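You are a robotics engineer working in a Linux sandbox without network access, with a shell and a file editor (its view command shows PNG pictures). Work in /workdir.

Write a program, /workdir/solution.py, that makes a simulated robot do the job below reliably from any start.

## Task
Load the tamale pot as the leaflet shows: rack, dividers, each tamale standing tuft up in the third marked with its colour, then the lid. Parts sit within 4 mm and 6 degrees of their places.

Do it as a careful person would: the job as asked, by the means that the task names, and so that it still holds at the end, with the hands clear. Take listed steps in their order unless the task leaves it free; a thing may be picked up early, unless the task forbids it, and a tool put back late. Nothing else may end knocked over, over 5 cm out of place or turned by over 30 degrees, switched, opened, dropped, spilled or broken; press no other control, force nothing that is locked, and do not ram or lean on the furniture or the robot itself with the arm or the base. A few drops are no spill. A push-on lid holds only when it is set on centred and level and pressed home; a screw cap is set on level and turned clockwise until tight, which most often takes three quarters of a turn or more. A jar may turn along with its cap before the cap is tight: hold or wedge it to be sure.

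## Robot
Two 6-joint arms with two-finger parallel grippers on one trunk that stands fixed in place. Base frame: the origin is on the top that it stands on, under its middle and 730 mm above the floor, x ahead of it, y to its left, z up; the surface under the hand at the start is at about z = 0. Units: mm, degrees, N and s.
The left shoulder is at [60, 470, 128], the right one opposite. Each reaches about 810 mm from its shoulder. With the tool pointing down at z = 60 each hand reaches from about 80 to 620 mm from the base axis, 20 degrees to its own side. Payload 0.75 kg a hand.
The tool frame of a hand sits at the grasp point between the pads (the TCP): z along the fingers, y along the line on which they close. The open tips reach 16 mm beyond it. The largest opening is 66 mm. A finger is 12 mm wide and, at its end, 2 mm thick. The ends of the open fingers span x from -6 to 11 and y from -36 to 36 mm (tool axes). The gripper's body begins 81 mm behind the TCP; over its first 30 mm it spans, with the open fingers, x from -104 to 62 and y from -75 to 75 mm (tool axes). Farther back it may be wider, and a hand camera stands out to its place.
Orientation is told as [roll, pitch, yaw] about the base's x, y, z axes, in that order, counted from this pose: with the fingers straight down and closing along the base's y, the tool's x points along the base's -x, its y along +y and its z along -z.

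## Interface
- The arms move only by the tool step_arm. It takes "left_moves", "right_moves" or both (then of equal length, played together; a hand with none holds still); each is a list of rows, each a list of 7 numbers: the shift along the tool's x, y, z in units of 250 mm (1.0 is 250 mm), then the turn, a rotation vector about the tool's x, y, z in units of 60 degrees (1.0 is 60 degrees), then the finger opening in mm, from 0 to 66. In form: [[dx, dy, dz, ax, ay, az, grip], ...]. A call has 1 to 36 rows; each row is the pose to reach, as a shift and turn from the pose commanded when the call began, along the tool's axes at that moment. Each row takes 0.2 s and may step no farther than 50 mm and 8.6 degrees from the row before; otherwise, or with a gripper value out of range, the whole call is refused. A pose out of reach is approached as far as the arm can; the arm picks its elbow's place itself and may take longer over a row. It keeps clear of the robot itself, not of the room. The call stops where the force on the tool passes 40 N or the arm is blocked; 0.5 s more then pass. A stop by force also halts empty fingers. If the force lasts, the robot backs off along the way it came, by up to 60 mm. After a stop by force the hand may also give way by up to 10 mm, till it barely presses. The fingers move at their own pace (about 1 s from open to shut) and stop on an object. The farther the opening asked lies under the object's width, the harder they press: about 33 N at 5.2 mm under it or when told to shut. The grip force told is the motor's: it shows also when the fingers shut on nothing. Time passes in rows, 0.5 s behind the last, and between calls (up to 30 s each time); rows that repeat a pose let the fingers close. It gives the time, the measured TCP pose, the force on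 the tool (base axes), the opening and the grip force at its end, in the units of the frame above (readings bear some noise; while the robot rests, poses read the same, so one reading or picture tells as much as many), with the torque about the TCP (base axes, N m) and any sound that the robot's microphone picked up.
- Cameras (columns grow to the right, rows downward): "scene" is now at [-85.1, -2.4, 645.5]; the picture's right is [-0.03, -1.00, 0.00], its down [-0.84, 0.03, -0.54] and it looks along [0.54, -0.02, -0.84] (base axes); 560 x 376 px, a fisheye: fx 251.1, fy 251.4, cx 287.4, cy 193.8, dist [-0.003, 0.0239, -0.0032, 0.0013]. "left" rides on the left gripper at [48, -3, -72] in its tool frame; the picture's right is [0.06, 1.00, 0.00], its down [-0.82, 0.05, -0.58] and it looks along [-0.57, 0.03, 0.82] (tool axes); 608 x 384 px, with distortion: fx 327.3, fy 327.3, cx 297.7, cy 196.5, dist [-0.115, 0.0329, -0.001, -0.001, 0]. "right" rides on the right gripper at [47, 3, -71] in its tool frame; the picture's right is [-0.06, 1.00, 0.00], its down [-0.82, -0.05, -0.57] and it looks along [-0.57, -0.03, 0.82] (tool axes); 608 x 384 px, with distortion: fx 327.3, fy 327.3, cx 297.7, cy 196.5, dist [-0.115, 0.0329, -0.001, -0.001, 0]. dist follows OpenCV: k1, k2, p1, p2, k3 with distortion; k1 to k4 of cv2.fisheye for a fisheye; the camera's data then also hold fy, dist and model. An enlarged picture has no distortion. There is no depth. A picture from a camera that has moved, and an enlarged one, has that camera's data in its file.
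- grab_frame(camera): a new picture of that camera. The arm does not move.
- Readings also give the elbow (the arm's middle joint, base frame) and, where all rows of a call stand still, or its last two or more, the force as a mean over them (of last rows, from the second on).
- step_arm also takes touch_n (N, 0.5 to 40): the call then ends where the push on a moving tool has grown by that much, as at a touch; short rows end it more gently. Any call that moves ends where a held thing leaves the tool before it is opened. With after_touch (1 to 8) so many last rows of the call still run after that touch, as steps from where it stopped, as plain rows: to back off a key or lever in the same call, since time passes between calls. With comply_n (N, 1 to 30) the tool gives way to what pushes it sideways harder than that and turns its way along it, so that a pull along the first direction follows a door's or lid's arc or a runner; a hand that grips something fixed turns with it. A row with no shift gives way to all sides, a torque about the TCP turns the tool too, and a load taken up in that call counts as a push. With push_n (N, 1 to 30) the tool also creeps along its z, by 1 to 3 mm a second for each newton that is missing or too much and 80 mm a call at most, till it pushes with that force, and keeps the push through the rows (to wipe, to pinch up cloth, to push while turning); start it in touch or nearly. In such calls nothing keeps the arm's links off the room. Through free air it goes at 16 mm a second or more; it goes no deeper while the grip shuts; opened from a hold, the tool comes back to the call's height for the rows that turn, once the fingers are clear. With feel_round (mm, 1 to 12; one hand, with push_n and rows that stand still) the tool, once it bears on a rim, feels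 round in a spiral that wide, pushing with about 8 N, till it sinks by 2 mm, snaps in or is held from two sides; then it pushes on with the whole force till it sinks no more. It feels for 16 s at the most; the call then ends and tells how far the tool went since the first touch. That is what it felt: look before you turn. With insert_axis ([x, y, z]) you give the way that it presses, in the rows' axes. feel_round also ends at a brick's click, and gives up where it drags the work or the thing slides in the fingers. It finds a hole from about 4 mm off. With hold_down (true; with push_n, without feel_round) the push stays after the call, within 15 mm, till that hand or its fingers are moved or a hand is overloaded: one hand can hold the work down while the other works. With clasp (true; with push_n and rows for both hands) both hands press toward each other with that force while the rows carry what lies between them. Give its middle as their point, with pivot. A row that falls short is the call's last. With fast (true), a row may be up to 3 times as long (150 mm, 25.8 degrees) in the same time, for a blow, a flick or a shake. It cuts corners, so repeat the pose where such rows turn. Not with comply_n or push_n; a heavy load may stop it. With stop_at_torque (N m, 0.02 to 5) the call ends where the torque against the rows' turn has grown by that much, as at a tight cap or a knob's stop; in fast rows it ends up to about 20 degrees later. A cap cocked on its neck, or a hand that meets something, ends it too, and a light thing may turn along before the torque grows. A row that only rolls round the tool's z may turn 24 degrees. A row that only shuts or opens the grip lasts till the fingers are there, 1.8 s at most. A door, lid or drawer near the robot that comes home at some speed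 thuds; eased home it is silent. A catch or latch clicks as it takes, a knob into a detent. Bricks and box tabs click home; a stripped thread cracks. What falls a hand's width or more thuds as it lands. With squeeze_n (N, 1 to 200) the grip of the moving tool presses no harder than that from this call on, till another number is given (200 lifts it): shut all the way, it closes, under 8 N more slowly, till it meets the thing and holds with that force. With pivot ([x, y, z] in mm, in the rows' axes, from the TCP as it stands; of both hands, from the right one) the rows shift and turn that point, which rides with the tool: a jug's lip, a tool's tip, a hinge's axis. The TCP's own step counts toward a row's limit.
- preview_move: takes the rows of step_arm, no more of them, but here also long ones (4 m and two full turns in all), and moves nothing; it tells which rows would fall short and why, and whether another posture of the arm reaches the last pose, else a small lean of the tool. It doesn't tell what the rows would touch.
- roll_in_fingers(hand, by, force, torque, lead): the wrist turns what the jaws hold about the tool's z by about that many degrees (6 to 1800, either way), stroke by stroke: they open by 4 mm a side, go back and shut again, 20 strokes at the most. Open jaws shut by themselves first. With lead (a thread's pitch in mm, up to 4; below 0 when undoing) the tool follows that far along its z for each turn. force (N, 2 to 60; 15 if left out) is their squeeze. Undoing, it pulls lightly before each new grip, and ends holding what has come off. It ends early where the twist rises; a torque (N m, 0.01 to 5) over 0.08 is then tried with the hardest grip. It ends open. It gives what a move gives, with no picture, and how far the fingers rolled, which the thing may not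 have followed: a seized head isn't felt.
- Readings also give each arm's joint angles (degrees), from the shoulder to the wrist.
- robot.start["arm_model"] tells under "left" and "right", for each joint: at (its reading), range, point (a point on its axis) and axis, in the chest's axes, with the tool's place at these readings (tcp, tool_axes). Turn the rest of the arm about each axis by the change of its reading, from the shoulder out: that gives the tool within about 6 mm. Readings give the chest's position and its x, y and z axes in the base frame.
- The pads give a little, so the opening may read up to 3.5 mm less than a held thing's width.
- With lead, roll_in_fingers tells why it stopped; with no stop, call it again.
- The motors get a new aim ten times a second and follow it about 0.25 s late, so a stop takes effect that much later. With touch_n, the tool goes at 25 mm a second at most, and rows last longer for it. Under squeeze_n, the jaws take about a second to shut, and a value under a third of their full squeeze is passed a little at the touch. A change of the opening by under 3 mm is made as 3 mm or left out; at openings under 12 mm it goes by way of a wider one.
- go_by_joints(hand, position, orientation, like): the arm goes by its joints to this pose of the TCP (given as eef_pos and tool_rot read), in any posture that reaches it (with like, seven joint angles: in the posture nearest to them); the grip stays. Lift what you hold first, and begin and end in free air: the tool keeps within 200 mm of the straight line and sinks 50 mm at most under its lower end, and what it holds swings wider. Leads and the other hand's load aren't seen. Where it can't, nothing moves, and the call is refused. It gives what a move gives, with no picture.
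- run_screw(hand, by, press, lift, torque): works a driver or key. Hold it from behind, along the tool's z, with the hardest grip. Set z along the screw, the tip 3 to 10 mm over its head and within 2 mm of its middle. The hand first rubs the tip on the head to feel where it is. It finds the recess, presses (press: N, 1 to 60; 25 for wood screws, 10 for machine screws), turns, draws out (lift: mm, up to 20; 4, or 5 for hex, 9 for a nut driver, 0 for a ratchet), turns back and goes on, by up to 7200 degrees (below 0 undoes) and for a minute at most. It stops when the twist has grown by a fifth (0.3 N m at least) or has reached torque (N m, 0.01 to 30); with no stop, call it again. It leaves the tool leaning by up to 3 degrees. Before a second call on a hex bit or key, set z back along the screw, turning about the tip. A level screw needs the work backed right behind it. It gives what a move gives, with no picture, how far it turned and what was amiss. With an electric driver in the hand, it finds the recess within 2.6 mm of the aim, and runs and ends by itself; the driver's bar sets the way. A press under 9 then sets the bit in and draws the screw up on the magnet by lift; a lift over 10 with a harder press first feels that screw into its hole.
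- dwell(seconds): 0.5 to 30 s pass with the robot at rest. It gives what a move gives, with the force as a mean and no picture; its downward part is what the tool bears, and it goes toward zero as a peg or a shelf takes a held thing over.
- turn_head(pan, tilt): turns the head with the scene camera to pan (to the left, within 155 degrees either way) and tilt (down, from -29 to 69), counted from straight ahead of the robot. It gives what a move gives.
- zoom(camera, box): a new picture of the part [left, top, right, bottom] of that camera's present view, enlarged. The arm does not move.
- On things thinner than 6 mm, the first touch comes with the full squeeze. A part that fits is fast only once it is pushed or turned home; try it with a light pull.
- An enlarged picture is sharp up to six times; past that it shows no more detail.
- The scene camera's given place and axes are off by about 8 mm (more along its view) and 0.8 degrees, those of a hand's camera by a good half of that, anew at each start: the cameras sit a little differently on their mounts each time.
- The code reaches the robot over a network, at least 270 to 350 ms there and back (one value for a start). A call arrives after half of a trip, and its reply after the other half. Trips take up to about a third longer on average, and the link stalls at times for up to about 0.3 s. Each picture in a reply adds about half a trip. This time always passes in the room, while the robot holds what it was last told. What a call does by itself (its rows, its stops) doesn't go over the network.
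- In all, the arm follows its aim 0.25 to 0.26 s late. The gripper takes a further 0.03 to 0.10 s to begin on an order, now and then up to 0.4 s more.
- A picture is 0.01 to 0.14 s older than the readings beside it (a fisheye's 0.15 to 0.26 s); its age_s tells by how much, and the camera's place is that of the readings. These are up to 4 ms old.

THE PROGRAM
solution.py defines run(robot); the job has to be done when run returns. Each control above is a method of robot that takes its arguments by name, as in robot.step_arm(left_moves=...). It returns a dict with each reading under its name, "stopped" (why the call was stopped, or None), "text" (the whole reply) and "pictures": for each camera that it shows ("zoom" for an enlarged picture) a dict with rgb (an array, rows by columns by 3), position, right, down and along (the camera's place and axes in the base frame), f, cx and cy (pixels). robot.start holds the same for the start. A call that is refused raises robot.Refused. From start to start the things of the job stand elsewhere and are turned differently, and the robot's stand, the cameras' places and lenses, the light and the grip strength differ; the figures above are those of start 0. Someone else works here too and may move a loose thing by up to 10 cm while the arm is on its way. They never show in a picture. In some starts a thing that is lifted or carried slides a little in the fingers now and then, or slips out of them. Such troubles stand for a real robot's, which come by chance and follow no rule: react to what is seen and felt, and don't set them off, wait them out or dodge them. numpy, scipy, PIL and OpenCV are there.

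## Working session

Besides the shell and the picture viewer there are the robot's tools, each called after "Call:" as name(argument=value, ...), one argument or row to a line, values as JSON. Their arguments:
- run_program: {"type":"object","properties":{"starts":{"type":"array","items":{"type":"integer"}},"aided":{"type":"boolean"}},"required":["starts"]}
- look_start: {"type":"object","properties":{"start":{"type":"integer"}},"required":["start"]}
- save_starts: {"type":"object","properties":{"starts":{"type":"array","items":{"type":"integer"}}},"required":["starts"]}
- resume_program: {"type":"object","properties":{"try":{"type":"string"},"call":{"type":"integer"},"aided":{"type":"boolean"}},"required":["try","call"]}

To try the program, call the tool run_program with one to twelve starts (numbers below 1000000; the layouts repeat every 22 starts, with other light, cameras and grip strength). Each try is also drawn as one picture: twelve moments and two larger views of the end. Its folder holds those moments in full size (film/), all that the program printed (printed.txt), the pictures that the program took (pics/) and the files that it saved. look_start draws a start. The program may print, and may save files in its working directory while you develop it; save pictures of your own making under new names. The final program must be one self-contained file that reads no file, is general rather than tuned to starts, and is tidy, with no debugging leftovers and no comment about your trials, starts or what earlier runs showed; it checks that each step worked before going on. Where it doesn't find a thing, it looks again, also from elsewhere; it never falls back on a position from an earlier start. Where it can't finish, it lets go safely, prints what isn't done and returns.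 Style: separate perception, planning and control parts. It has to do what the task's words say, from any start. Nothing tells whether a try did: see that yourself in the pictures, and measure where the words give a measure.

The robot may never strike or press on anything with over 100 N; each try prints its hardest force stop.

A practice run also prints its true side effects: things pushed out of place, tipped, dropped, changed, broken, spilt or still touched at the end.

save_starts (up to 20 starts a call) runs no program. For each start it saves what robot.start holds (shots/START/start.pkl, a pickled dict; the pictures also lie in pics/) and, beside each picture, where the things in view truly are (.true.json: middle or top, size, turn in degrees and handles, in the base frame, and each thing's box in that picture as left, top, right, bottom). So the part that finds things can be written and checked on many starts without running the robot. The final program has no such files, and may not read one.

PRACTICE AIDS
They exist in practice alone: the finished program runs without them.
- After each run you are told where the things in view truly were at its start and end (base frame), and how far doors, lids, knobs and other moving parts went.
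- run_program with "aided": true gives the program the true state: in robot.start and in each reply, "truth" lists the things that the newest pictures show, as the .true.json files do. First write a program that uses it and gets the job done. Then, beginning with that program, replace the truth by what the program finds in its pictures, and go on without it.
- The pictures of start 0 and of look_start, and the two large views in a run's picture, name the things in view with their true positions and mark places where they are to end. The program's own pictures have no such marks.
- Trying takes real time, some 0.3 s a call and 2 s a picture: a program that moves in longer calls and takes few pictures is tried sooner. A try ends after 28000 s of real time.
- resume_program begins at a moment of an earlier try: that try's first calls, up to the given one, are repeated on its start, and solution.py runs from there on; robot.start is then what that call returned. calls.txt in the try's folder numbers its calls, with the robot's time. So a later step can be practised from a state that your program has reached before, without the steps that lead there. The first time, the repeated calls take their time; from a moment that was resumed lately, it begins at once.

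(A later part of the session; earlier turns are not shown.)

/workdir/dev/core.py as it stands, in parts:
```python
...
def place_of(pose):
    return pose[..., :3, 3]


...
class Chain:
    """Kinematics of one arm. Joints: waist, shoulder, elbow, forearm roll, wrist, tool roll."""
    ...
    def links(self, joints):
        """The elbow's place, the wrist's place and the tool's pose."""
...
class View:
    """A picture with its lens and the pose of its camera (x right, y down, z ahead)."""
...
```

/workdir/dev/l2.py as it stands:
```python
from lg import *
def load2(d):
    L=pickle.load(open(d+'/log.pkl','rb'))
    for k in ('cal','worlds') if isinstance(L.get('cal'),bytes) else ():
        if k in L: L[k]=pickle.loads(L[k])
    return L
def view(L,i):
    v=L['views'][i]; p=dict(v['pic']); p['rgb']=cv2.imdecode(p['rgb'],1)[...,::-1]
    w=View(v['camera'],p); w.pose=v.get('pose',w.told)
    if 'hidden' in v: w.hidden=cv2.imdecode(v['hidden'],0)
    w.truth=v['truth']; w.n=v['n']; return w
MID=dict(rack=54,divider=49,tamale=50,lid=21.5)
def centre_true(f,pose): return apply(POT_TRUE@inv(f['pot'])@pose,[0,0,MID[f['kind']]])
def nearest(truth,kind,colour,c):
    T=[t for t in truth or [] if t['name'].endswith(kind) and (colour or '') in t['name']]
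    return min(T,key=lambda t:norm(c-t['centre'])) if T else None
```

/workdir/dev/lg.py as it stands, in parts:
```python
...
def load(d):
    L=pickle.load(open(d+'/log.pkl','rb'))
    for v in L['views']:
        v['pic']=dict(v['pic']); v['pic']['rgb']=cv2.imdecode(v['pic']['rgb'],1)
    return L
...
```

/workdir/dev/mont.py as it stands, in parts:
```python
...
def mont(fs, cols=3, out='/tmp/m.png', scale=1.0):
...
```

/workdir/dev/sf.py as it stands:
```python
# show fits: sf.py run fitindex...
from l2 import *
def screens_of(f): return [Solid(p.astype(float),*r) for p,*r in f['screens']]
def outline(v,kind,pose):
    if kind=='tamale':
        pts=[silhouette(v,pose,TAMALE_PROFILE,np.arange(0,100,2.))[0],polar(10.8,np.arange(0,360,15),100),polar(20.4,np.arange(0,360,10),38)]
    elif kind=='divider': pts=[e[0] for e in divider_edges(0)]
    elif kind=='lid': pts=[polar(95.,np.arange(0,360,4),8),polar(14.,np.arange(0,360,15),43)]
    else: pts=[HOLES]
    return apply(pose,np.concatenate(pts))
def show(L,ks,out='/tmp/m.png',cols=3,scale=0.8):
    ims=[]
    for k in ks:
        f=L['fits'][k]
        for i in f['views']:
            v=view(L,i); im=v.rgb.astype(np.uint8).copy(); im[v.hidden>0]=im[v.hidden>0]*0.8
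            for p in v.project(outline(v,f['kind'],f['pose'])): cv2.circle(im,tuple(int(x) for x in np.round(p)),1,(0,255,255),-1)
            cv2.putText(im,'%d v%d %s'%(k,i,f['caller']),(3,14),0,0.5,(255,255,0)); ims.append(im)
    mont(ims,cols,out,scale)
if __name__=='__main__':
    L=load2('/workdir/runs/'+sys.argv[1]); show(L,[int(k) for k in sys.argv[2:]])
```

```bash
cd /workdir && cat > dev/ctx.sh <<'EOF'
#!/bin/bash
# ctx.sh run from to
awk -v a=$2 -v b=$3 '/^#/{n=substr($1,2)+0} n>=a && n<=b' /workdir/runs/$1/debug.txt | cut -c1-${4:-190}
EOF
chmod +x dev/ctx.sh; grep -n -B14 -A32 "held thing left the tool; the commanded pose is now the measured one\]" runs/019_start8/debug.txt | cut -c1-260
```

```text
197-#268 418s     straight z 135 miss [-0.2 -0.2  0.7] [0. 0. 0.] w 18.3 F [0.8 1.6 4.9]
198-#269 420s   grip 27 {} width 26.9 force 0.0
199-#270 421s     straight z 162 miss [-0.2  0.  -1. ] [-0. -0.  0.] w 26.9 F [ 0.5  1.8 -3.6]
200-#271 423s     straight z 203 miss [0.8 0.9 0.4] [ 0.2 -0.1  0. ] w 45.0 F [-3.2 -7.2 -3.4]
201-#272 423s   fit32 check pink tamale 36 0.64 x1 d [-1.9 -0.9 -0.4  0.1  1.8  0. ] true [279. -42.  89.] err [-0.5 -1.1 -1.9] tilt 1.8/0
202-#272 423s TAKE pink tamale right  cost 4.1 lean 15 [ 168. -319.    9.] -> [289.  -2.  38.]
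203-#274 428s     travel right [ 157. -334.  177.] miss [-1.1  0.1 -0.1] w 45.0
204-#275 428s   pot v102 160 1.00 [0.2 0.  0.1]
205-#276 428s   fit33 take pink tamale 65 0.60 x1 d [ 0.2 -1.5 -0.2 -0.4 -0.2 -0. ] true [ 172. -319.   59.] err [ 0.1 -0.8  0.1] tilt 0.1/0
206-#277 431s     straight z 136 miss [0.4 0.2 0.7] [-0.2  0.   0.2] w 45.0 F [-1.1  0.5  2.2]
207-#278 431s   fit34 take pink tamale 71 0.66 x1 d [ 0.5  0.1 -0.9 -0.3  0.1  0. ] true [ 172. -319.   59.] err [ 0.3 -0.4 -0.9] tilt 0.4/0
208-#279 434s     straight z 108 miss [ 0.5 -0.7 -1.6] [-0.2  0.  -0.2] w 45.0 F [ 0.  -0.8  2.6]
209-#280 437s   grip 0 {'squeeze_n': 6} width 18.4 force 5.6
210-#281 439s     straight z 141 miss [-0.5  0.5  0.2] [-0.1  0.   0. ] w 19.9 F [ 1.1  0.8 -3.7]
211:   [call 283 stopped: stopped in row 6 (right hand): the held thing left the tool; the commanded pose is now the measured one]
212-#283 443s !! Setback: the right arm did not get through: stopped in row 6 (right hand): the held thing left the tool; the commanded pose is now the measured one
213-#285 448s     travel right [ 300. -560.  340.] miss [-0.5  1.7 -0.8] w 0.0
214-#287 448s   pot v106 158 0.99 [0.3 0.1 0.1]
215-#289 456s     travel right [323. -22. 225.] miss [-1.6  2.9 -0.8] w 0.0
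216-#292 461s     travel right [302. -43. 225.] miss [ 0.2  0.3 -0.7] w 0.0
217-#295 466s     travel right [317. -12. 225.] miss [-0.   0.1 -0.1] w 0.0
218-#296 466s   fit35 examine divider 74 0.88 x1 d [-0.4 -0.6  0.2 -1.7 -0.2  0.1] true [379.  -1.  88.] err [-0.1 -1.4 -1.3] tilt 1.7/0 dyaw 0.2
219-#296 466s   fit36 examine divider 60 0.70 x1 d [ 0.1  0.4  1.6 -0.4 -0.7  1.3] true [309.  38.  88.] err [-0.7  0.6  0. ] tilt 0.8/0 dyaw 0.5
220-#296 466s   fit37 examine divider 90 0.90 x1 d [ 1.1  0.1  1.1  0.1  0.2 -0.5] true [309. -43.  88.] err [-0.5 -0.7 -0.4] tilt 0.2/0 dyaw -0.3
221-#296 466s   fit38 examine pink tamale 132 0.72 x1 d [ 0.7  0.1  0.5 -0.5  0.5  0. ] true [280.  37.  89.] err [-0.1  0.1 -1. ] tilt 0.7/0
222-#296 466s   fit39 examine pink tamale 89 0.55 x1 d [ 1.4 -1.8  1.6 -0.8 -2.6 -0. ] true [279. -42.  89.] err [ 1.9 -0.9  0.1] tilt 2.7/0
223-#296 466s   fit40 examine pink tamale NONE 49 0.26 x19 d [ -11.6   -1.5   -2.4    4.3   -6.2 -179.8] true [279. -42.  89.] err [ 1.3 38.4 -3.9] tilt 4.8/0
224-#296 466s   fit41 examine green tamale 177 0.75 x1 d [-1.5  0.1  0.3 -0.1 -0.2 -0. ] true [391. -28.  89.] err [ 0.1 -0.1 -1.2] tilt 0.2/0
225-#296 466s INSPECTED xxxxxx.....x.. []
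226-#298 478s     travel right [ 300. -560.  340.] miss [ 1.   1.5 -0.2] w 0.0
227-#311 478s   fit42 confirm lid 89 0.90 x1 d [ 4.   1.7  1.7  0.4 -0.4 -0. ] true [420. 290.  31.] err [-2.9 -0.9  1.2] tilt 0.5/0
228-#311 478s SURVEY lid [417 289  32]; pink tamale [ 256 -308   29] lies; red tamale [ 272 -242   59]; red tamale [ 341 -172   59]; red tamale [ 526 -468   20] lies; green tamale [ 260 -472   19] lies; green tamale [ 189 -122   59] MISSING -
229-#311 478s TAKE green tamale right  cost 7.1 lean 0 [ 187. -122.    9.] -> [323. -67.  37.]
230-#313 497s     travel right [ 187. -121.  179.] miss [-0.6 -0.8 -0.7] w 45.4
231-#314 497s   pot v123 107 0.67 [0.2 0.  0.2]
232-#315 497s   fit43 take green tamale 57 0.56 x1 d [-0.7 -1.3 -0.  -0.6  0.2  0. ] true [ 190. -122.   59.] err [ 0.  -1.2 -0. ] tilt 0.7/0
233-#316 501s     straight z 137 miss [-0.   1.1 -0.3] [0.2 0.1 0. ] w 45.4 F [0.4 0.2 1.6]
234-#317 501s   fit44 take green tamale 55 0.54 x1 d [ 0.9 -0.4 -1.9 -0.3 -0.3 -0. ] true [ 190. -122.   59.] err [ 0.7 -0.5 -1.9] tilt 0.9/0
235-#318 503s     straight z 107 miss [-0.2  0.5 -0.7] [0.1 0.2 0.1] w 45.4 F [0.1 0.3 1.6]
236-#319 506s   grip 0 {'squeeze_n': 6} width 18.1 force 5.8
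237-#320 508s     straight z 140 miss [-0.  -0.1  0.4] [ 0.2  0.  -0. ] w 18.1 F [ 0.4  1.  -4.4]
238-#322 512s     travel right [323. -67. 263.] miss [-0.3  0.2 -0.1] w 18.1
239-#324 512s   fit45 measure_load2 green tamale 100 0.70 x1 d [ 0.  -0.3  1.5  1.6 -0.2  0. ] true [325. -67. 218.] err [-0.  -0.2 -0.6] tilt 1.8/1
240-#325 515s     straight z 255 miss [ 0.1  1.1 -0.9] [-0.3  0.   0.1] w 18.1 F [ 7.1 10.9  4.2]
241-#326 515s   slid? False v128 38 0.50 true [325. -67. 209.] err [ 0.2  0.4 -0.4] tilt 0.3/1
242-#327 517s     straight z 199 miss [-0.   0.2 -0.5] [-0.1  0.2  0.1] w 18.1 F [5.4 9.9 1.6]
243-#328 517s   slid? False v129 37 0.52 true [325. -67. 153.] err [-0.  -0.2 -0. ] tilt 0.2/0
```

```bash
cd /workdir && dev/ctx.sh 019_start8 425 490 | grep -v examine; grep -n "row 16" runs/019_start8/debug.txt | cut -c1-80; sed -n 440,444p runs/019_start8/calls.txt
```

```text
#425 665s   grip 0 {'squeeze_n': 6} width 18.1 force 5.7
#426 667s     straight z 132 miss [-0.1 -0.4 -1.1] [-0.1  0.2 -0.1] w 18.0 F [ 1.2 -0.3 -4.9]
#428 672s     travel right [288.  -4. 264.] miss [-1.5  0.6 -3.6] w 19.7
#430 672s   fit61 measure_load2 pink tamale 110 0.68 x1 d [ 2.7 -1.9 -6.  -1.9 -5.5  0. ] true [294.   0. 206.] err [-0.8 -0.5  0.5] tilt 5.7/6
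#431 675s     straight z 264 miss [ 0.6 -0.3 -2.2] [-0.1  0.1  0.2] w 19.7 F [-4.8 -9.1 -6.4]
#432 675s   slid? False v162 58 0.64 true [293.  -2. 207.] err [-0.7 -0.7  0.3] tilt 0.1/0
#433 678s     straight z 208 miss [ 0.3  1.1 -1.5] [-0.1  0.  -0.2] w 19.7 F [ 5.7 10.2  2.1]
#434 678s   slid? False v163 61 0.67 true [293.  -1. 152.] err [-0.9 -0.3  0. ] tilt 0.1/0
#435 681s     straight z 156 miss [-0.6 -0.1 -1. ] [-0.3  0.2 -0.1] w 19.7 F [4.5 9.7 0.5]
#436 681s   slid? False v164 43 0.65 true [292.  -3. 100.] err [-0.9  0.3  0.5] tilt 0.3/1
#437 683s     straight z 140 miss [0.3 0.7 2.4] [ 0.4 -0.1 -0.1] w 19.7 F [0.5 1.2 4.6]
#438 685s   grip 29 {} width 29.1 force 0.1
#439 687s     straight z 166 miss [-0.9 -0.4  1.7] [ 0.  -0.1  0.1] w 29.1 F [-0.1  1.2 -3.2]
#440 688s     straight z 209 miss [-0.3 -2.2  1.2] [ 0.2  0.  -0.1] w 45.1 F [ 0.7  0.5 -1.7]
#441 688s   fit62 check pink tamale 50 0.61 x1 d [-0.5 -0.3  0.5 -0.1  1.   0. ] true [292.  -2.  89.] err [-0.1 -0.9 -1. ] tilt 1.0/0
#441 688s TAKE red tamale right  cost 4.2 lean 40 [ 525. -417.   20.] -> [ 370. -480.    0.]
   [call 443 stopped: stopped in row 16 (right hand): the arm was blocked; the commanded pose is now the measured one]
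#443 695s !! Setback: the right arm did not get through: stopped in row 16 (right hand): the arm was blocked; the commanded pose is now the measured one
#445 701s     travel right [ 300. -560.  340.] miss [-1.3 -1.4 -0.5] w 63.1
#447 701s   pot v167 156 0.97 [0.3 0.1 0.5]
#449 709s     travel right [322. -22. 225.] miss [-1.7  0.2 -1.1] w 63.1
#452 714s     travel right [301. -43. 225.] miss [ 0.3 -0.9 -1.3] w 63.1
#455 719s     travel right [317. -11. 225.] miss [-0.5 -0.  -0.9] w 63.1
#456 719s INSPECTED xxxxxxxxx.xx.. []
#458 727s     travel right [ 300. -560.  340.] miss [ 2.1  1.1 -0.1] w 63.1
#471 727s   fit73 confirm lid 90 0.91 x1 d [ 5.9  1.6  1.8  0.4 -0.4 -0. ] true [420. 290.  31.] err [-2.9 -0.9  1.3] tilt 0.5/0
#471 727s SURVEY lid [417 289  32]; red tamale [ 526 -468   20] lies; green tamale [ 260 -472   19] lies MISSING -
#471 727s TAKE red tamale right  cost 4.2 lean 40 [ 525. -417.   20.] -> [ 370. -480.    0.]
   [call 473 stopped: stopped in row 16 (right hand): the force on the tool passed its limit at 41 N (the readings are from after the stop); the commanded pose is now the measured one]
#473 744s !! Setback: the right arm did not get through: stopped in row 16 (right hand): the force on the tool passed its limit at 41 N (the readings are from after the stop); the commanded 
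#475 749s     travel right [ 300. -560.  340.] miss [-0.1 -0.5 -0.9] w 63.1
#477 749s   pot v185 158 0.98 [0.3 0.1 0.5]
#479 758s     travel right [322. -22. 225.] miss [-1.7  0.7 -1.4] w 63.1
#482 763s     travel right [301. -43. 225.] miss [ 0.8  0.5 -1.2] w 63.1
#485 768s     travel right [317. -11. 225.] miss [-0.2 -0.2 -1.1] w 63.1
#486 768s INSPECTED xxxxxxxxx.xx.. []
#488 777s     travel right [ 300. -560.  340.] miss [-0.6  0.1 -0.1] w 63.1
349:   [call 443 stopped: stopped in row 16 (right hand): the arm was blocked; t
350:#443 695s !! Setback: the right arm did not get through: stopped in row 16 (
371:   [call 473 stopped: stopped in row 16 (right hand): the force on the tool 
372:#473 744s !! Setback: the right arm did not get through: stopped in row 16 (
440 688.2 s step_arm
441 688.6 s grab_frame
442 690.7 s go_by_joints
443 694.9 s step_arm
444 696.1 s go_by_joints
```

```bash
cd /workdir && dev/ctx.sh 019_start7 418 432 | grep -v examine; echo ...; dev/ctx.sh 019_start7 455 600 | grep -v -E "examine|  pot"
```

```text
#418 629s     straight z 197 miss [-0.8  0.1  1.7] [ 0.3 -0.1 -0. ] w 45.1 F [ 2.9  3.6 -0.9]
#419 629s   fit56 check red tamale 49 0.84 x1 d [-0.5  0.   0.6 -0.4  1.5  0. ] true [353.  34.  89.] err [-0.3 -0.9 -1.1] tilt 1.5/0
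#419 629s TAKE pink tamale left PULL cost 11.1 lean 100 [134.  75.  20.] -> [ 84. 162.  20.]
#421 636s     travel right [ 300. -560.  340.] miss [ 0.  -0.1  0.3] w 45.1
#423 641s     travel left [58. 99. 93.] miss [-0.  -0.4  0.1] w 45.4
#424 641s   pot v154 151 0.94 [0.9 0.4 0.3]
#425 641s   fit57 take pink tamale 83 0.90 x1 d [-0.9 -3.8  2.5 -0.6 -0.8 -0. ] true [82. 70. 19.] err [-2.4 -3.3  0.9] tilt 91.2/90
#426 644s     straight z 54 miss [-0.1 -2.8  2.3] [-0.5  0.   0.1] w 45.4 F [-0.2  3.1  1.9]
#427 644s   fit58 take pink tamale 68 0.74 x1 d [ 0.9 -0.3  0.6 -0.5  0.1 -0. ] true [82. 70. 19.] err [-3.1 -3.4  1.8] tilt 91.3/90
   [call 428: left hand out of reach, approached as far as the arm can: row 3 (row 3: the arm would meet the robot's body; short by 8.0 mm and 0.0 degrees)]
#429 648s   grip 45 {} width 45.4 force 0.0
#430 650s     straight z 93 miss [-1.4  0.6 -4.8] [ 0.6 -0.3  0.1] w 45.4 F [-0.4  0.  -3.9]
#430 650s !! Setback: the left arm did not get through: out of reach
#432 656s     travel left [300. 560. 340.] miss [ 0.1 -0.3  0.8] w 45.4
...
#458 682s   fit70 confirm lid 77 0.95 x1 d [ 6.5  4.1  1.2  0.3 -0.3 -0. ] true [492. 359.  31.] err [-2.1 -0.9  0.6] tilt 0.4/0
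#458 682s SURVEY lid [490 358  32]; pink tamale [82 71 19] lies MISSING -
#458 682s TAKE pink tamale left PULL cost 13.3 lean 130 [134.  75.  20.] -> [ 84. 162.  20.]
#461 697s     travel left [95. 95. 76.] miss [-0.3  0.2 -0.7] w 45.4
#463 697s   fit71 take pink tamale 89 0.97 x1 d [ 2.8 -3.   1.3 -0.1 -1.8 -0. ] true [82. 70. 19.] err [-1.3 -1.2  4.1] tilt 91.9/90
#464 700s     straight z 49 miss [ 0.3 -0.4  0.5] [-0.2 -0.2  0.1] w 45.4 F [0.3 0.2 2.6]
#465 700s   fit72 take pink tamale 74 0.80 x1 d [-1.7 -0.4  1.2 -0.4 -0.6 -0. ] true [82. 70. 19.] err [-2.4 -2.3  2.6] tilt 92.6/90
   [call 466: left hand out of reach, approached as far as the arm can: row 4 (row 4: the arm would meet the robot's body; short by 5.0 mm and 0.0 degrees)]
#467 704s   grip 45 {} width 45.4 force 0.0
#468 706s     straight z 76 miss [-0.9  2.4 -5.3] [ 0.8  0.1 -0. ] w 45.4 F [-0.4 -1.2 -4. ]
#468 706s !! Setback: the left arm did not get through: out of reach
#471 713s     travel left [300. 560. 340.] miss [-0.8  0.2  0.5] w 45.4
#475 721s     travel right [332. -20. 225.] miss [-0.1  2.  -0.7] w 45.1
#478 726s     travel right [308. -42. 225.] miss [-0.4  1.1 -0.9] w 45.1
#481 731s     travel right [319.  -9. 225.] miss [ 0.2  0.6 -0.3] w 45.1
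#482 731s INSPECTED xxxxxx.xxxxxx. []
#484 740s     travel right [ 300. -560.  340.] miss [1.5 1.  0.2] w 45.1
#497 740s   fit84 confirm lid 80 0.91 x1 d [ 8.4  4.1  1.2  0.4 -0.3  0. ] true [492. 359.  31.] err [-2.2 -1.   0.7] tilt 0.5/0
#497 740s SURVEY lid [490 358  32]; pink tamale [82 71 19] lies MISSING -
#497 740s TAKE pink tamale left PULL cost 16.1 lean 80 [134.  75.  20.] -> [ 84. 162.  20.]
#499 756s     travel left [ 27. 110.  87.] miss [ 0.3 -0.8 -0. ] w 45.4
#501 756s   fit85 take pink tamale 36 0.97 x1 d [-1.6  4.7  2.2  1.   0.1 -0. ] true [82. 70. 19.] err [-2.2 -2.7  4.1] tilt 90.8/90
#502 759s     straight z 55 miss [-1.  -0.8  1.4] [-0.1  0.3  0. ] w 45.4 F [0.5 4.3 0.2]
#503 759s   fit86 take pink tamale 33 0.94 x1 d [ 0.3  0.1 -0.3 -0.   0.3 -0. ] true [82. 70. 19.] err [-1.8 -2.9  3.9] tilt 91.0/90
#504 761s     straight z 31 miss [-0.9 -0.8  0.3] [ 0.1 -0.  -0. ] w 45.4 F [0.  3.1 1.5]
#505 764s   grip 0 {'squeeze_n': 6} width 19.0 force 4.8
#506 766s     straight z 38 miss [ 0.6 -0.3  1. ] [-0.4  0.1  0.3] w 19.0 F [ 0.2 -1.7 -3.6]
#507 768s     straight z 38 miss [ 0.  -0.8  1. ] [-0.2 -0.1 -0.3] w 18.5 F [-1.2 -4.5 -3. ]
#508 770s     straight z 32 miss [-1.3 -0.6  1.3] [-0.3  0.2 -0.3] w 18.0 F [-1.9 -1.2  2.9]
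#509 771s   grip 27 {} width 26.9 force 0.3
#510 773s     straight z 56 miss [0.8 0.3 0. ] [-0.2  0.   0.2] w 26.9 F [-0.8 -3.9 -2.5]
#511 774s     straight z 91 miss [ 0.1 -0.2  0.4] [-0.4  0.1  0.2] w 44.9 F [-0.3 -1.8 -4.3]
#512 774s   fit87 check pink tamale 34 0.94 x1 d [ 3.1 11.6  0.5  6.2 -0.3 -0. ] true [ 35. 144.  19.] err [-3.2 -1.8  7.6] tilt 93.7/90
#512 774s TAKE pink tamale left PULL cost 5.5 lean 70 [ 84. 141.  30.] -> [ 94. 200.  30.]
#514 778s     travel left [-39. 151.  97.] miss [-0.3  0.1  0.4] w 44.9
#516 778s   fit88 take pink tamale 34 0.97 x1 d [-0.6  3.5  0.7  1.1 -0.5 -0. ] true [ 35. 144.  19.] err [-4.1 -5.2  8.2] tilt 93.3/90
#517 782s     straight z 59 miss [-0.4  0.3  0.1] [-0.   0.3 -0. ] w 44.9 F [-1.   0.4  2.6]
#518 782s   fit89 take pink tamale 36 0.97 x1 d [ 2.1  0.3 -0.4  0.2 -0.2 -0. ] true [ 35. 144.  19.] err [-3.7 -5.6  6.1] tilt 93.1/90
#519 784s     straight z 32 miss [-0.  -0.1 -0.2] [0.2 0.2 0.2] w 44.9 F [-1.   0.   1.6]
#520 787s   grip 0 {'squeeze_n': 6} width 19.0 force 4.7
#521 788s     straight z 36 miss [-0.1 -0.5  0.6] [-0.2  0.1  0.2] w 19.0 F [ 0.1 -0.6 -4.1]
#522 791s     straight z 36 miss [-0.7 -1.1  1.2] [-0.5  0.   0.1] w 19.0 F [-1.6 -4.6 -1.1]
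#523 792s     straight z 30 miss [-1.   0.   0.5] [-0.   0.1 -0. ] w 18.7 F [-0.9 -0.3  2. ]
#524 793s   grip 28 {} width 27.8 force 0.1
#525 795s     straight z 55 miss [-0.6 -1.1  1.2] [-0.1  0.2  0.2] w 27.8 F [-0.4 -1.4 -4.3]
#526 796s     straight z 95 miss [-0.9  1.   0.9] [-0.2 -0.  -0.1] w 44.9 F [-1.  -1.3 -3.3]
#527 796s   fit90 check pink tamale 34 0.97 x1 d [-1.1  0.6  0.9 -1.1 -0.3  0. ] true [ 44. 205.  19.] err [-4.4 -5.7  6.4] tilt 92.6/90
#527 796s TAKE pink tamale left  cost 3.9 lean 45 [ 92. 198.  28.] -> [270. 460.   0.]
#529 805s     travel left [ -8. 206.  78.] miss [-1.2 -0.7  0.3] w 62.9
#531 805s   fit91 take pink tamale 54 0.65 x1 d [-6.   1.7  0.6 -1.   2.8 -0. ] true [ 44. 205.  19.] err [-4.5 -4.   0.4] tilt 89.8/90
#532 809s     straight z 45 miss [-0.4  0.3 -0.8] [ 0.   0.3 -0. ] w 62.9 F [-1.  -0.4  1.5]
#533 809s   fit92 take pink tamale 54 0.57 x1 d [-0.2 -0.1 -0.4  0.1  1.3  0. ] true [ 44. 205.  19.] err [-4.1 -4.1  0.2] tilt 88.5/90
#534 811s     straight z 25 miss [-0.6  0.  -0.4] [-0.  -0.1  0. ] w 62.9 F [-0.9 -1.5  2.5]
#535 814s   grip 0 {'squeeze_n': 6} width 36.5 force 4.9
#536 816s     straight z 59 miss [-0.3 -0.2  0.7] [-0.3  0.2  0.4] w 36.5 F [-0.2 -0.5 -5.1]
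#538 822s     travel left [274. 462.  88.] miss [ 1.1  1.7 -0.2] w 36.5
#540 822s   fit93 measure_load2 pink tamale 38 0.43 x10 d [ 9.6 -1.9  2.2 -3.2  6.5  0.4] true [277. 460.  95.] err [ 1.   0.8 -2.9] tilt 7.0/2
#541 826s     straight z 60 miss [-0.  -0.1  0.8] [-0.1 -0.3  0.1] w 36.5 F [ 4.4  0.1 -2. ]
#542 826s   slid? True v209 8 0.22 true [266. 457.  67.] err [ 1.2  0.5 -1.2] tilt 0.4/9
#542 826s RETRY
#543 828s     straight z 85 miss [-0.1  0.1  0.4] [ 0.2 -0.1  0.1] w 36.5 F [ 1.  -0.2 -4.5]
#546 831s     travel left [265. 461.  85.] miss [ 0.3  0.3 -0.3] w 36.5
#548 831s   fit94 measure_load2 pink tamale 39 0.43 x10 d [ 0.2  0.4  0.2  0.1 -0.3  0. ] true [267. 457.  92.] err [ 0.6  1.3 -2.1] tilt 0.4/9
#549 835s     straight z 60 miss [-0.7 -0.2 -0.2] [-0.2 -0.2 -0.4] w 36.5 F [0.2 0.8 1.2]
#550 835s   slid? True v213 6 0.15 true [265. 456.  66.] err [ 1.6  1.4 -1.2] tilt 0.2/8
#550 835s RETRY
#551 838s     straight z 85 miss [1.3 0.3 0.2] [ 0.1 -0.1  0.1] w 36.5 F [ 1.1 -0.7 -5. ]
#554 840s     travel left [265. 461.  85.] miss [-0.2 -0.  -0. ] w 36.5
#556 840s   fit95 measure_load2 pink tamale 39 0.44 x10 d [ 3.4  2.5 -5.  -1.7  2.5  0.9] true [266. 456.  92.] err [ 3.4  5.1 -7. ] tilt 2.8/9
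#558 846s     travel left [262. 462.  89.] miss [ 0.2  0.2 -0. ] w 36.5
#560 846s   fit96 measure_load2 pink tamale NONE 23 0.29 x10 d [ -7.9  -3.3   0.9  -1.6 -18.8  -2.4] true [263. 460.  96.] err [-3.9 -4.2 -5.2] tilt 19.1/12
#560 846s   fit97 measure_load1 pink tamale NONE 18 0.29 x10 d [ -6.9  -3.8   1.3  -2.6 -20.9  -2.5] true [263. 460.  96.] err [-2.9 -4.8 -4.8] tilt 21.4/12
#560 846s !! Setback: the pink tamale does not sit in the fingers as it should
#562 855s     travel left [ 43. 204.  46.] miss [-0.1  0.3 -0.2] w 36.5
#564 855s   fit98 measure_load2 pink tamale 54 0.53 x10 d [-12.8   0.5  -2.7   5.5 -10.4  -0.4] true [ 43. 205.  40.] err [-0.8 -3.5  1.1] tilt 98.6/99
#565 860s     straight z 49 miss [-0.9 -0.5  0.8] [-0.2  0.1  0. ] w 36.5 F [-1.7 -4.4 -2.8]
#566 861s     straight z 39 miss [-1.2 -0.1  0.1] [-0.1  0.2 -0.1] w 36.5 F [-1.   0.9  2.4]
#567 862s     straight z 29 miss [-1.1  0.1  0.4] [ 0.   0.3 -0.2] w 36.5 F [-1.5 -1.   1.5]
#568 863s     straight z 22 miss [-0.   0.1  0.6] [-0.3 -0.   0.3] w 36.5 F [-0.5  1.3  6.2]
#569 864s   grip 46 {} width 45.6 force 0.0
#570 866s     straight z 42 miss [-1.2 -1.2  1.3] [-0.6  0.4  0.1] w 45.6 F [ 0.4 -0.2 -4.5]
#571 868s     straight z 75 miss [-1.3 -0.4  0.2] [-0.2  0.4  0.2] w 63.6 F [-0.8 -1.2 -4. ]
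#573 874s     travel left [300. 560. 340.] miss [-0.4 -0.5  0.8] w 63.6
#577 881s     travel right [332. -20. 225.] miss [-1.5  0.3 -1.3] w 45.1
#580 886s     travel right [308. -42. 225.] miss [-0.9  1.3 -0.6] w 45.1
#583 891s     travel right [319. -10. 225.] miss [ 0.9 -1.3 -0.5] w 45.1
#584 891s INSPECTED xxxxxx.xxxxxx. []
#586 900s     travel right [ 300. -560.  340.] miss [0.5 1.2 0.6] w 45.1
#599 900s   fit110 confirm lid 76 0.95 x1 d [ 6.4  4.1  1.2  0.3 -0.3  0. ] true [492. 359.  31.] err [-2.2 -1.   0.7] tilt 0.5/0
#599 900s SURVEY lid [490 358  32]; pink tamale [ 40 205  19] lies MISSING -
#599 900s TAKE pink tamale left  cost 4.4 lean 45 [ 92. 202.  20.] -> [350. 480.   0.]
```

```bash
cd /workdir/dev && export OMP_NUM_THREADS=1 && python3 sf.py 019_start7 92 93 96 && ./ctx.sh 019_start7 599 630 | grep -v -E "  pot|straight" ; ./ctx.sh 019_start8 500 540 | grep -v -E "  pot|straight"
```

```text
#599 900s   fit110 confirm lid 76 0.95 x1 d [ 6.4  4.1  1.2  0.3 -0.3  0. ] true [492. 359.  31.] err [-2.2 -1.   0.7] tilt 0.5/0
#599 900s SURVEY lid [490 358  32]; pink tamale [ 40 205  19] lies MISSING -
#599 900s TAKE pink tamale left  cost 4.4 lean 45 [ 92. 202.  20.] -> [350. 480.   0.]
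#601 916s     travel left [ -8. 214.  72.] miss [-0.5  0.4  0.3] w 63.6
#603 916s   fit111 take pink tamale 74 0.80 x1 d [ 0.3  5.4  3.6 -0.8 -0.3  0. ] true [ 40. 205.  19.] err [-4.2 -4.8 -0.1] tilt 91.0/90
#605 920s   fit112 take pink tamale 58 0.63 x1 d [-0.1 -0.4 -0.7  0.3  1.3  0. ] true [ 40. 205.  19.] err [-3.5 -4.5 -0. ] tilt 92.3/90
#607 925s   grip 0 {'squeeze_n': 6} width 36.5 force 3.9
#611 937s     travel left [350. 477.  89.] miss [ 1.2 -1.4  0.1] w 36.5
#613 937s   fit113 measure_load2 pink tamale 48 0.53 x1 d [ 1.   0.1  1.9  0.5 -4.   0. ] true [356. 474.  97.] err [-7.6  3.3 -5. ] tilt 3.6/3
#615 940s   slid? False v244 43 0.68 true [354. 474.  69.] err [-7.7  3.  -4.6] tilt 0.1/2
#617 943s   grip 46 {} width 45.6 force 0.1
#620 947s   fit114 check pink tamale 65 0.71 x1 d [-3.6 -1.  -3.8  0.4 -0.1 -0. ] true [356. 474.  50.] err [-7.7  0.1 -3.8] tilt 0.4/0
#620 947s TAKE pink tamale left  cost 4.1 lean 15 [351. 476.  -4.] -> [294.   1.  37.]
#622 953s     travel left [332. 476. 164.] miss [0.4 0.  0.6] w 44.9
#624 953s   fit115 take pink tamale 58 0.76 x1 d [-1.1  0.8 -0.2  0.1  0.7  0. ] true [356. 474.  50.] err [-8.9  0.9 -4. ] tilt 1.1/0
#626 956s   fit116 take pink tamale 64 0.73 x1 d [ 0.4  0.2 -0.4  0.1  0.  -0. ] true [356. 474.  50.] err [-8.4  1.  -4.4] tilt 1.2/0
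#628 961s   grip 0 {'squeeze_n': 6} width 18.7 force 5.3
#501 777s   fit84 confirm lid 89 0.90 x1 d [ 4.2  3.8  1.5  0.4 -0.3 -0. ] true [420. 290.  31.] err [-2.6 -0.7  1. ] tilt 0.5/0
#501 777s SURVEY lid [417 289  32]; red tamale [ 526 -468   20] lies; green tamale [ 260 -472   19] lies MISSING -
#501 777s TAKE red tamale right  cost 4.2 lean 40 [ 525. -417.   20.] -> [ 370. -480.    0.]
#503 794s     travel right [ 524. -519.   70.] miss [ -3. -10.   5.] w 63.1
#505 794s   fit85 take red tamale 58 0.54 x1 d [-1.4 -2.9 -0.1 -0.6  0.3 -0. ] true [ 528. -470.   20.] err [ 1.2  2.1 -1.5] tilt 89.6/90
#507 798s   fit86 take red tamale 53 0.52 x1 d [ 0.5  0.3  0.   0.2 -1.2 -0. ] true [ 528. -470.   20.] err [ 0.9  2.1 -1. ] tilt 90.7/90
#512 807s   grip 0 {'squeeze_n': 6} width 36.7 force 3.9
#515 816s     travel right [ 372. -484.   87.] miss [-0.5 -0.6 -0.2] w 36.7
#517 816s   fit87 measure_load2 red tamale 70 0.56 x1 d [ 2.  -2.9  0.5 -0.8  0.6  0. ] true [ 370. -483.   92.] err [ 0.3 -1.5 -1.7] tilt 0.8/0
#519 819s   slid? False v207 16 0.35 true [ 372. -479.   66.] err [-0.1 -1.2 -0.9] tilt 0.4/0
#521 823s   grip 46 {} width 45.6 force 0.2
#524 826s   fit88 check red tamale 66 0.64 x1 d [-0.2  2.9 -1.3 -0.  -0.2  0. ] true [ 373. -479.   50.] err [ 0.8  0.5 -1.3] tilt 0.2/0
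#524 826s TAKE red tamale right  cost 5.8 lean 25 [ 372. -478.   -1.] -> [349.  34.  38.]
#526 832s     travel right [ 339. -478.  162.] miss [ 0.1  0.  -0.4] w 44.8
#528 832s   fit89 take red tamale 69 0.70 x1 d [-0.2 -0.1  0.7  0.1  0.2  0. ] true [ 373. -479.   50.] err [ 0.5  0.4 -0.7] tilt 0.1/0
#530 835s   fit90 take red tamale 70 0.67 x1 d [-0.3 -0.1 -0.1  0.3  0.2 -0. ] true [ 373. -479.   50.] err [ 0.2  0.3 -0.8] tilt 0.4/0
#532 841s   grip 0 {'squeeze_n': 6} width 18.8 force 5.3
#535 848s     travel right [347.  31. 265.] miss [-0.4 -0.1 -1.2] w 18.7
#537 848s   fit91 measure_load2 red tamale 105 0.69 x1 d [ 0.2 -0.5  0.5 -0.3 -1.  -0. ] true [352.  33. 216.] err [ 0.4 -0.1 -0.7] tilt 1.1/1
```

View /tmp/m.png

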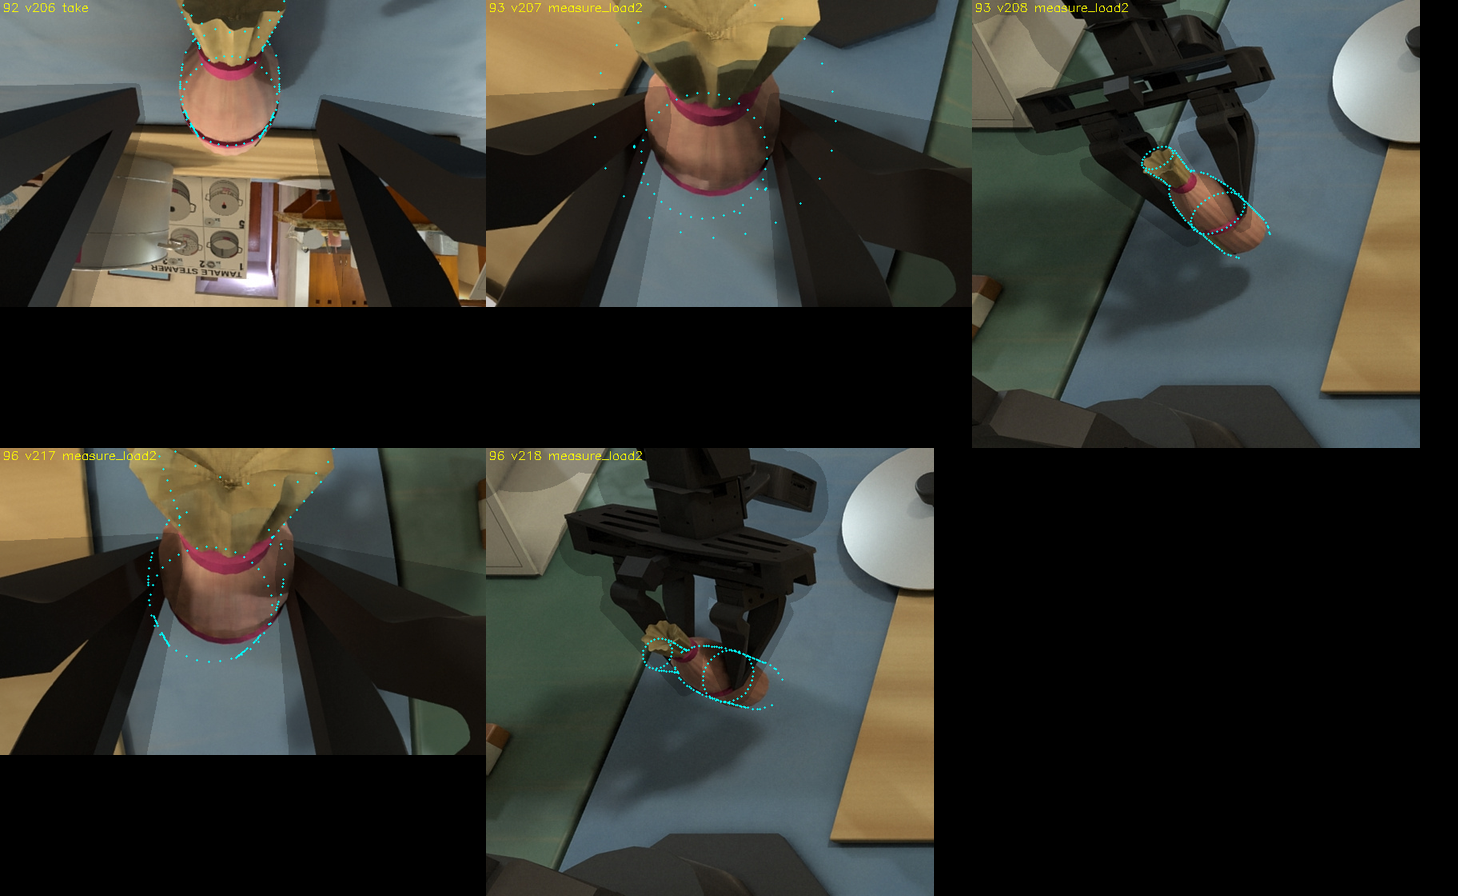

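```bash
cd /workdir/dev && export OMP_NUM_THREADS=1 && ls ../runs/019_start8/film; cat > t38.py <<'EOF'
from l2 import *
L=load2('/workdir/runs/019_start8')
ims=[]
for i,v in enumerate(L['views']):
    if v['kind']=='scene': ims.append(cv2.resize(view(L,i).rgb,None,fx=1.5,fy=1.5))
for i,v in enumerate(L['views']):
    if v['n'] in (505,): ims.append(view(L,i).rgb)
cv2.imwrite('/tmp/m.png',ims[0][...,::-1]); cv2.imwrite('/tmp/m2.png',ims[-1][...,::-1])
s=L['start']; ch=Chain(s['arm_model']['right'],np.array(s['chest position']))
for m in L['moves']:
    if 438<m['n']<446 or 470<m['n']<476 or 501<m['n']<508:
        e,w,t=ch.links(m['read']); print(m['n'],m['read'],'tcp',place_of(t),'wrist',w,'elbow',e,'F',m['force'])
EOF
python3 t38.py; ./ctx.sh 019_start8 503 512
```

```text
00_0s.png
01_32s.png
02_66s.png
03_118s.png
04_169s.png
05_235s.png
06_329s.png
07_455s.png
08_593s.png
09_732s.png
10_859s.png
11_1007s.png
439 [62.94 25.48 66.18  2.5  78.48 -1.35] tcp [287.5  -5.9 167.9] wrist [279.54 -40.22 364.48] elbow [ 143.09 -307.29  373.2 ] F [-0.1  1.2 -3.2]
440 [62.69 23.48 61.24  2.6  85.23 -1.31] tcp [284.8 -14.8 210.6] wrist [276.85 -49.89 407.05] elbow [ 139.79 -315.35  379.44] F [ 0.7  0.5 -1.7]
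445 [-21.82 -22.05  90.84   1.22 100.98  -5.3 ] tcp [ 300.7 -562.   340.5] wrist [ 266.21 -552.71  536.99] elbow [   6.56 -448.74  428.41] F [ 4.1 -1.9  2.3]
475 [-21.79 -21.92  90.81   1.56 100.9   -5.4 ] tcp [ 301.9 -561.1  340.1] wrist [ 267.1  -552.93  536.59] elbow [   7.19 -449.03  428.54] F [ 2.7 -2.2  1.8]
503 [ -25.48   37.91   76.48   45.38   90.16 -129.64] tcp [ 523.8 -533.7   76.7] wrist [ 515.38 -687.17  204.22] elbow [ 268.7  -569.61  328.12] F [-23.8   4.5  10.8]
506 [ -21.73   39.04   81.51   47.46   82.99 -128.86] tcp [ 528.7 -499.7   43.2] wrist [ 518.44 -652.82  171.  ] elbow [ 278.41 -557.17  323.5 ] F [-4.1 -1.   3.6]
#503 794s     travel right [ 524. -519.   70.] miss [ -3. -10.   5.] w 63.1
#504 794s   pot v202 159 0.99 [0.2 0.1 0.6]
#505 794s   fit85 take red tamale 58 0.54 x1 d [-1.4 -2.9 -0.1 -0.6  0.3 -0. ] true [ 528. -470.   20.] err [ 1.2  2.1 -1.5] tilt 89.6/90
#506 798s     straight z 42 miss [-1.9 -8.2 -0. ] [-0.1  0.2 -0.9] w 63.1 F [-4.1 -1.   3.6]
#507 798s   fit86 take red tamale 53 0.52 x1 d [ 0.5  0.3  0.   0.2 -1.2 -0. ] true [ 528. -470.   20.] err [ 0.9  2.1 -1. ] tilt 90.7/90
#508 800s     straight z 24 miss [-0.3 -9.  -1.9] [-0.2  0.5 -1.1] w 63.1 F [-3.4 -0.5  1.6]
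#509 802s     straight z 24 miss [0.5 3.7 0.2] [-0.1  0.1  0.2] w 63.1 F [ 7.9 -2.6 -3.1]
#510 803s     straight z 24 miss [ 0.4  2.6 -0. ] [-0.1 -0.5  0.4] w 63.1 F [ 1.4  0.1 -1.8]
#511 804s     straight z 24 miss [ 0.5  1.7 -0.9] [-0.1 -0.2  0.2] w 63.1 F [-5.9  2.4  1.9]
#512 807s   grip 0 {'squeeze_n': 6} width 36.7 force 3.9
```

View /workdir/runs/019_start8/film.png

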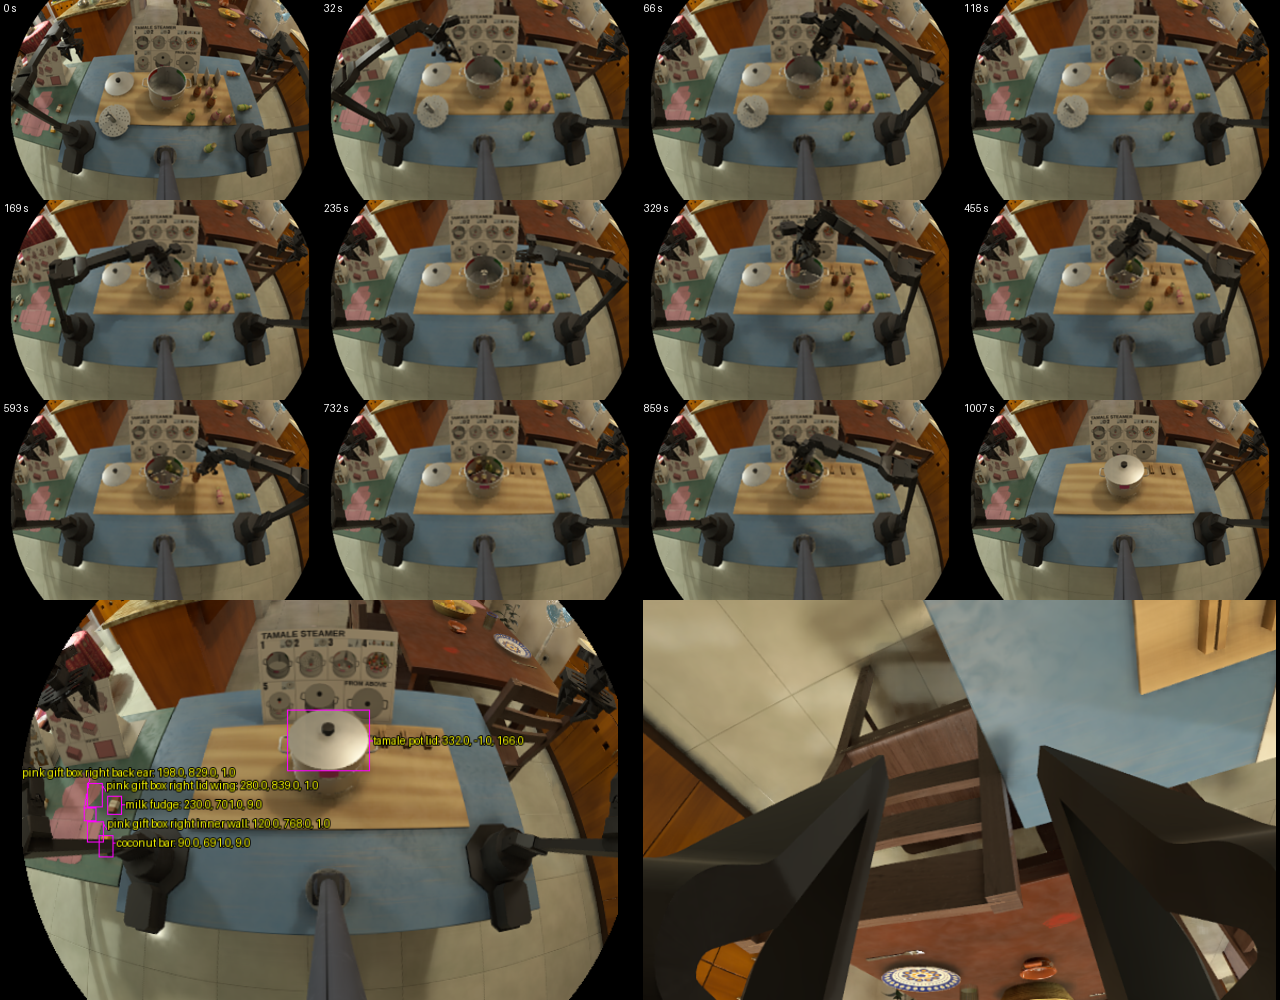

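```bash
cd /workdir/dev && export OMP_NUM_THREADS=1 && cat > t39.py <<'EOF'
from lg import *
S=[pickle.load(open(f'/workdir/shots/{n}/start.pkl','rb')) for n in (8,1,13)]
ims=[]
for s in S:
    v=View('scene',s['pictures']['scene']); im=v.rgb.copy(); ims.append(cv2.resize(im[:,300:],None,fx=2,fy=2)[:600]); ims.append(s['pictures']['right']['rgb'])
mont([ims[0],ims[2],ims[4],ims[1],ims[3],ims[5]],3,'/tmp/m.png',1.0)
EOF
python3 t39.py; cat mont.py
```

```text
import sys
from PIL import Image, ImageDraw
def mont(fs, cols=3, out='/tmp/m.png', scale=1.0):
    ims=[Image.open(f).convert('RGB') if isinstance(f,str) else Image.fromarray(f) for f in fs]
    if scale!=1: ims=[i.resize((int(i.width*scale),int(i.height*scale)),Image.LANCZOS) for i in ims]
    w=max(i.width for i in ims); h=max(i.height for i in ims)
    rows=(len(ims)+cols-1)//cols
    W=Image.new('RGB',(w*cols,h*rows))
    for k,i in enumerate(ims):
        W.paste(i,(w*(k%cols),h*(k//cols)))
        if isinstance(fs[k],str): ImageDraw.Draw(W).text((w*(k%cols)+3,h*(k//cols)+3),fs[k].split('/')[-1],fill=(255,255,0))
    W.save(out)
if __name__=='__main__':
    mont(sys.argv[3:],int(sys.argv[1]),scale=float(sys.argv[2]))
```

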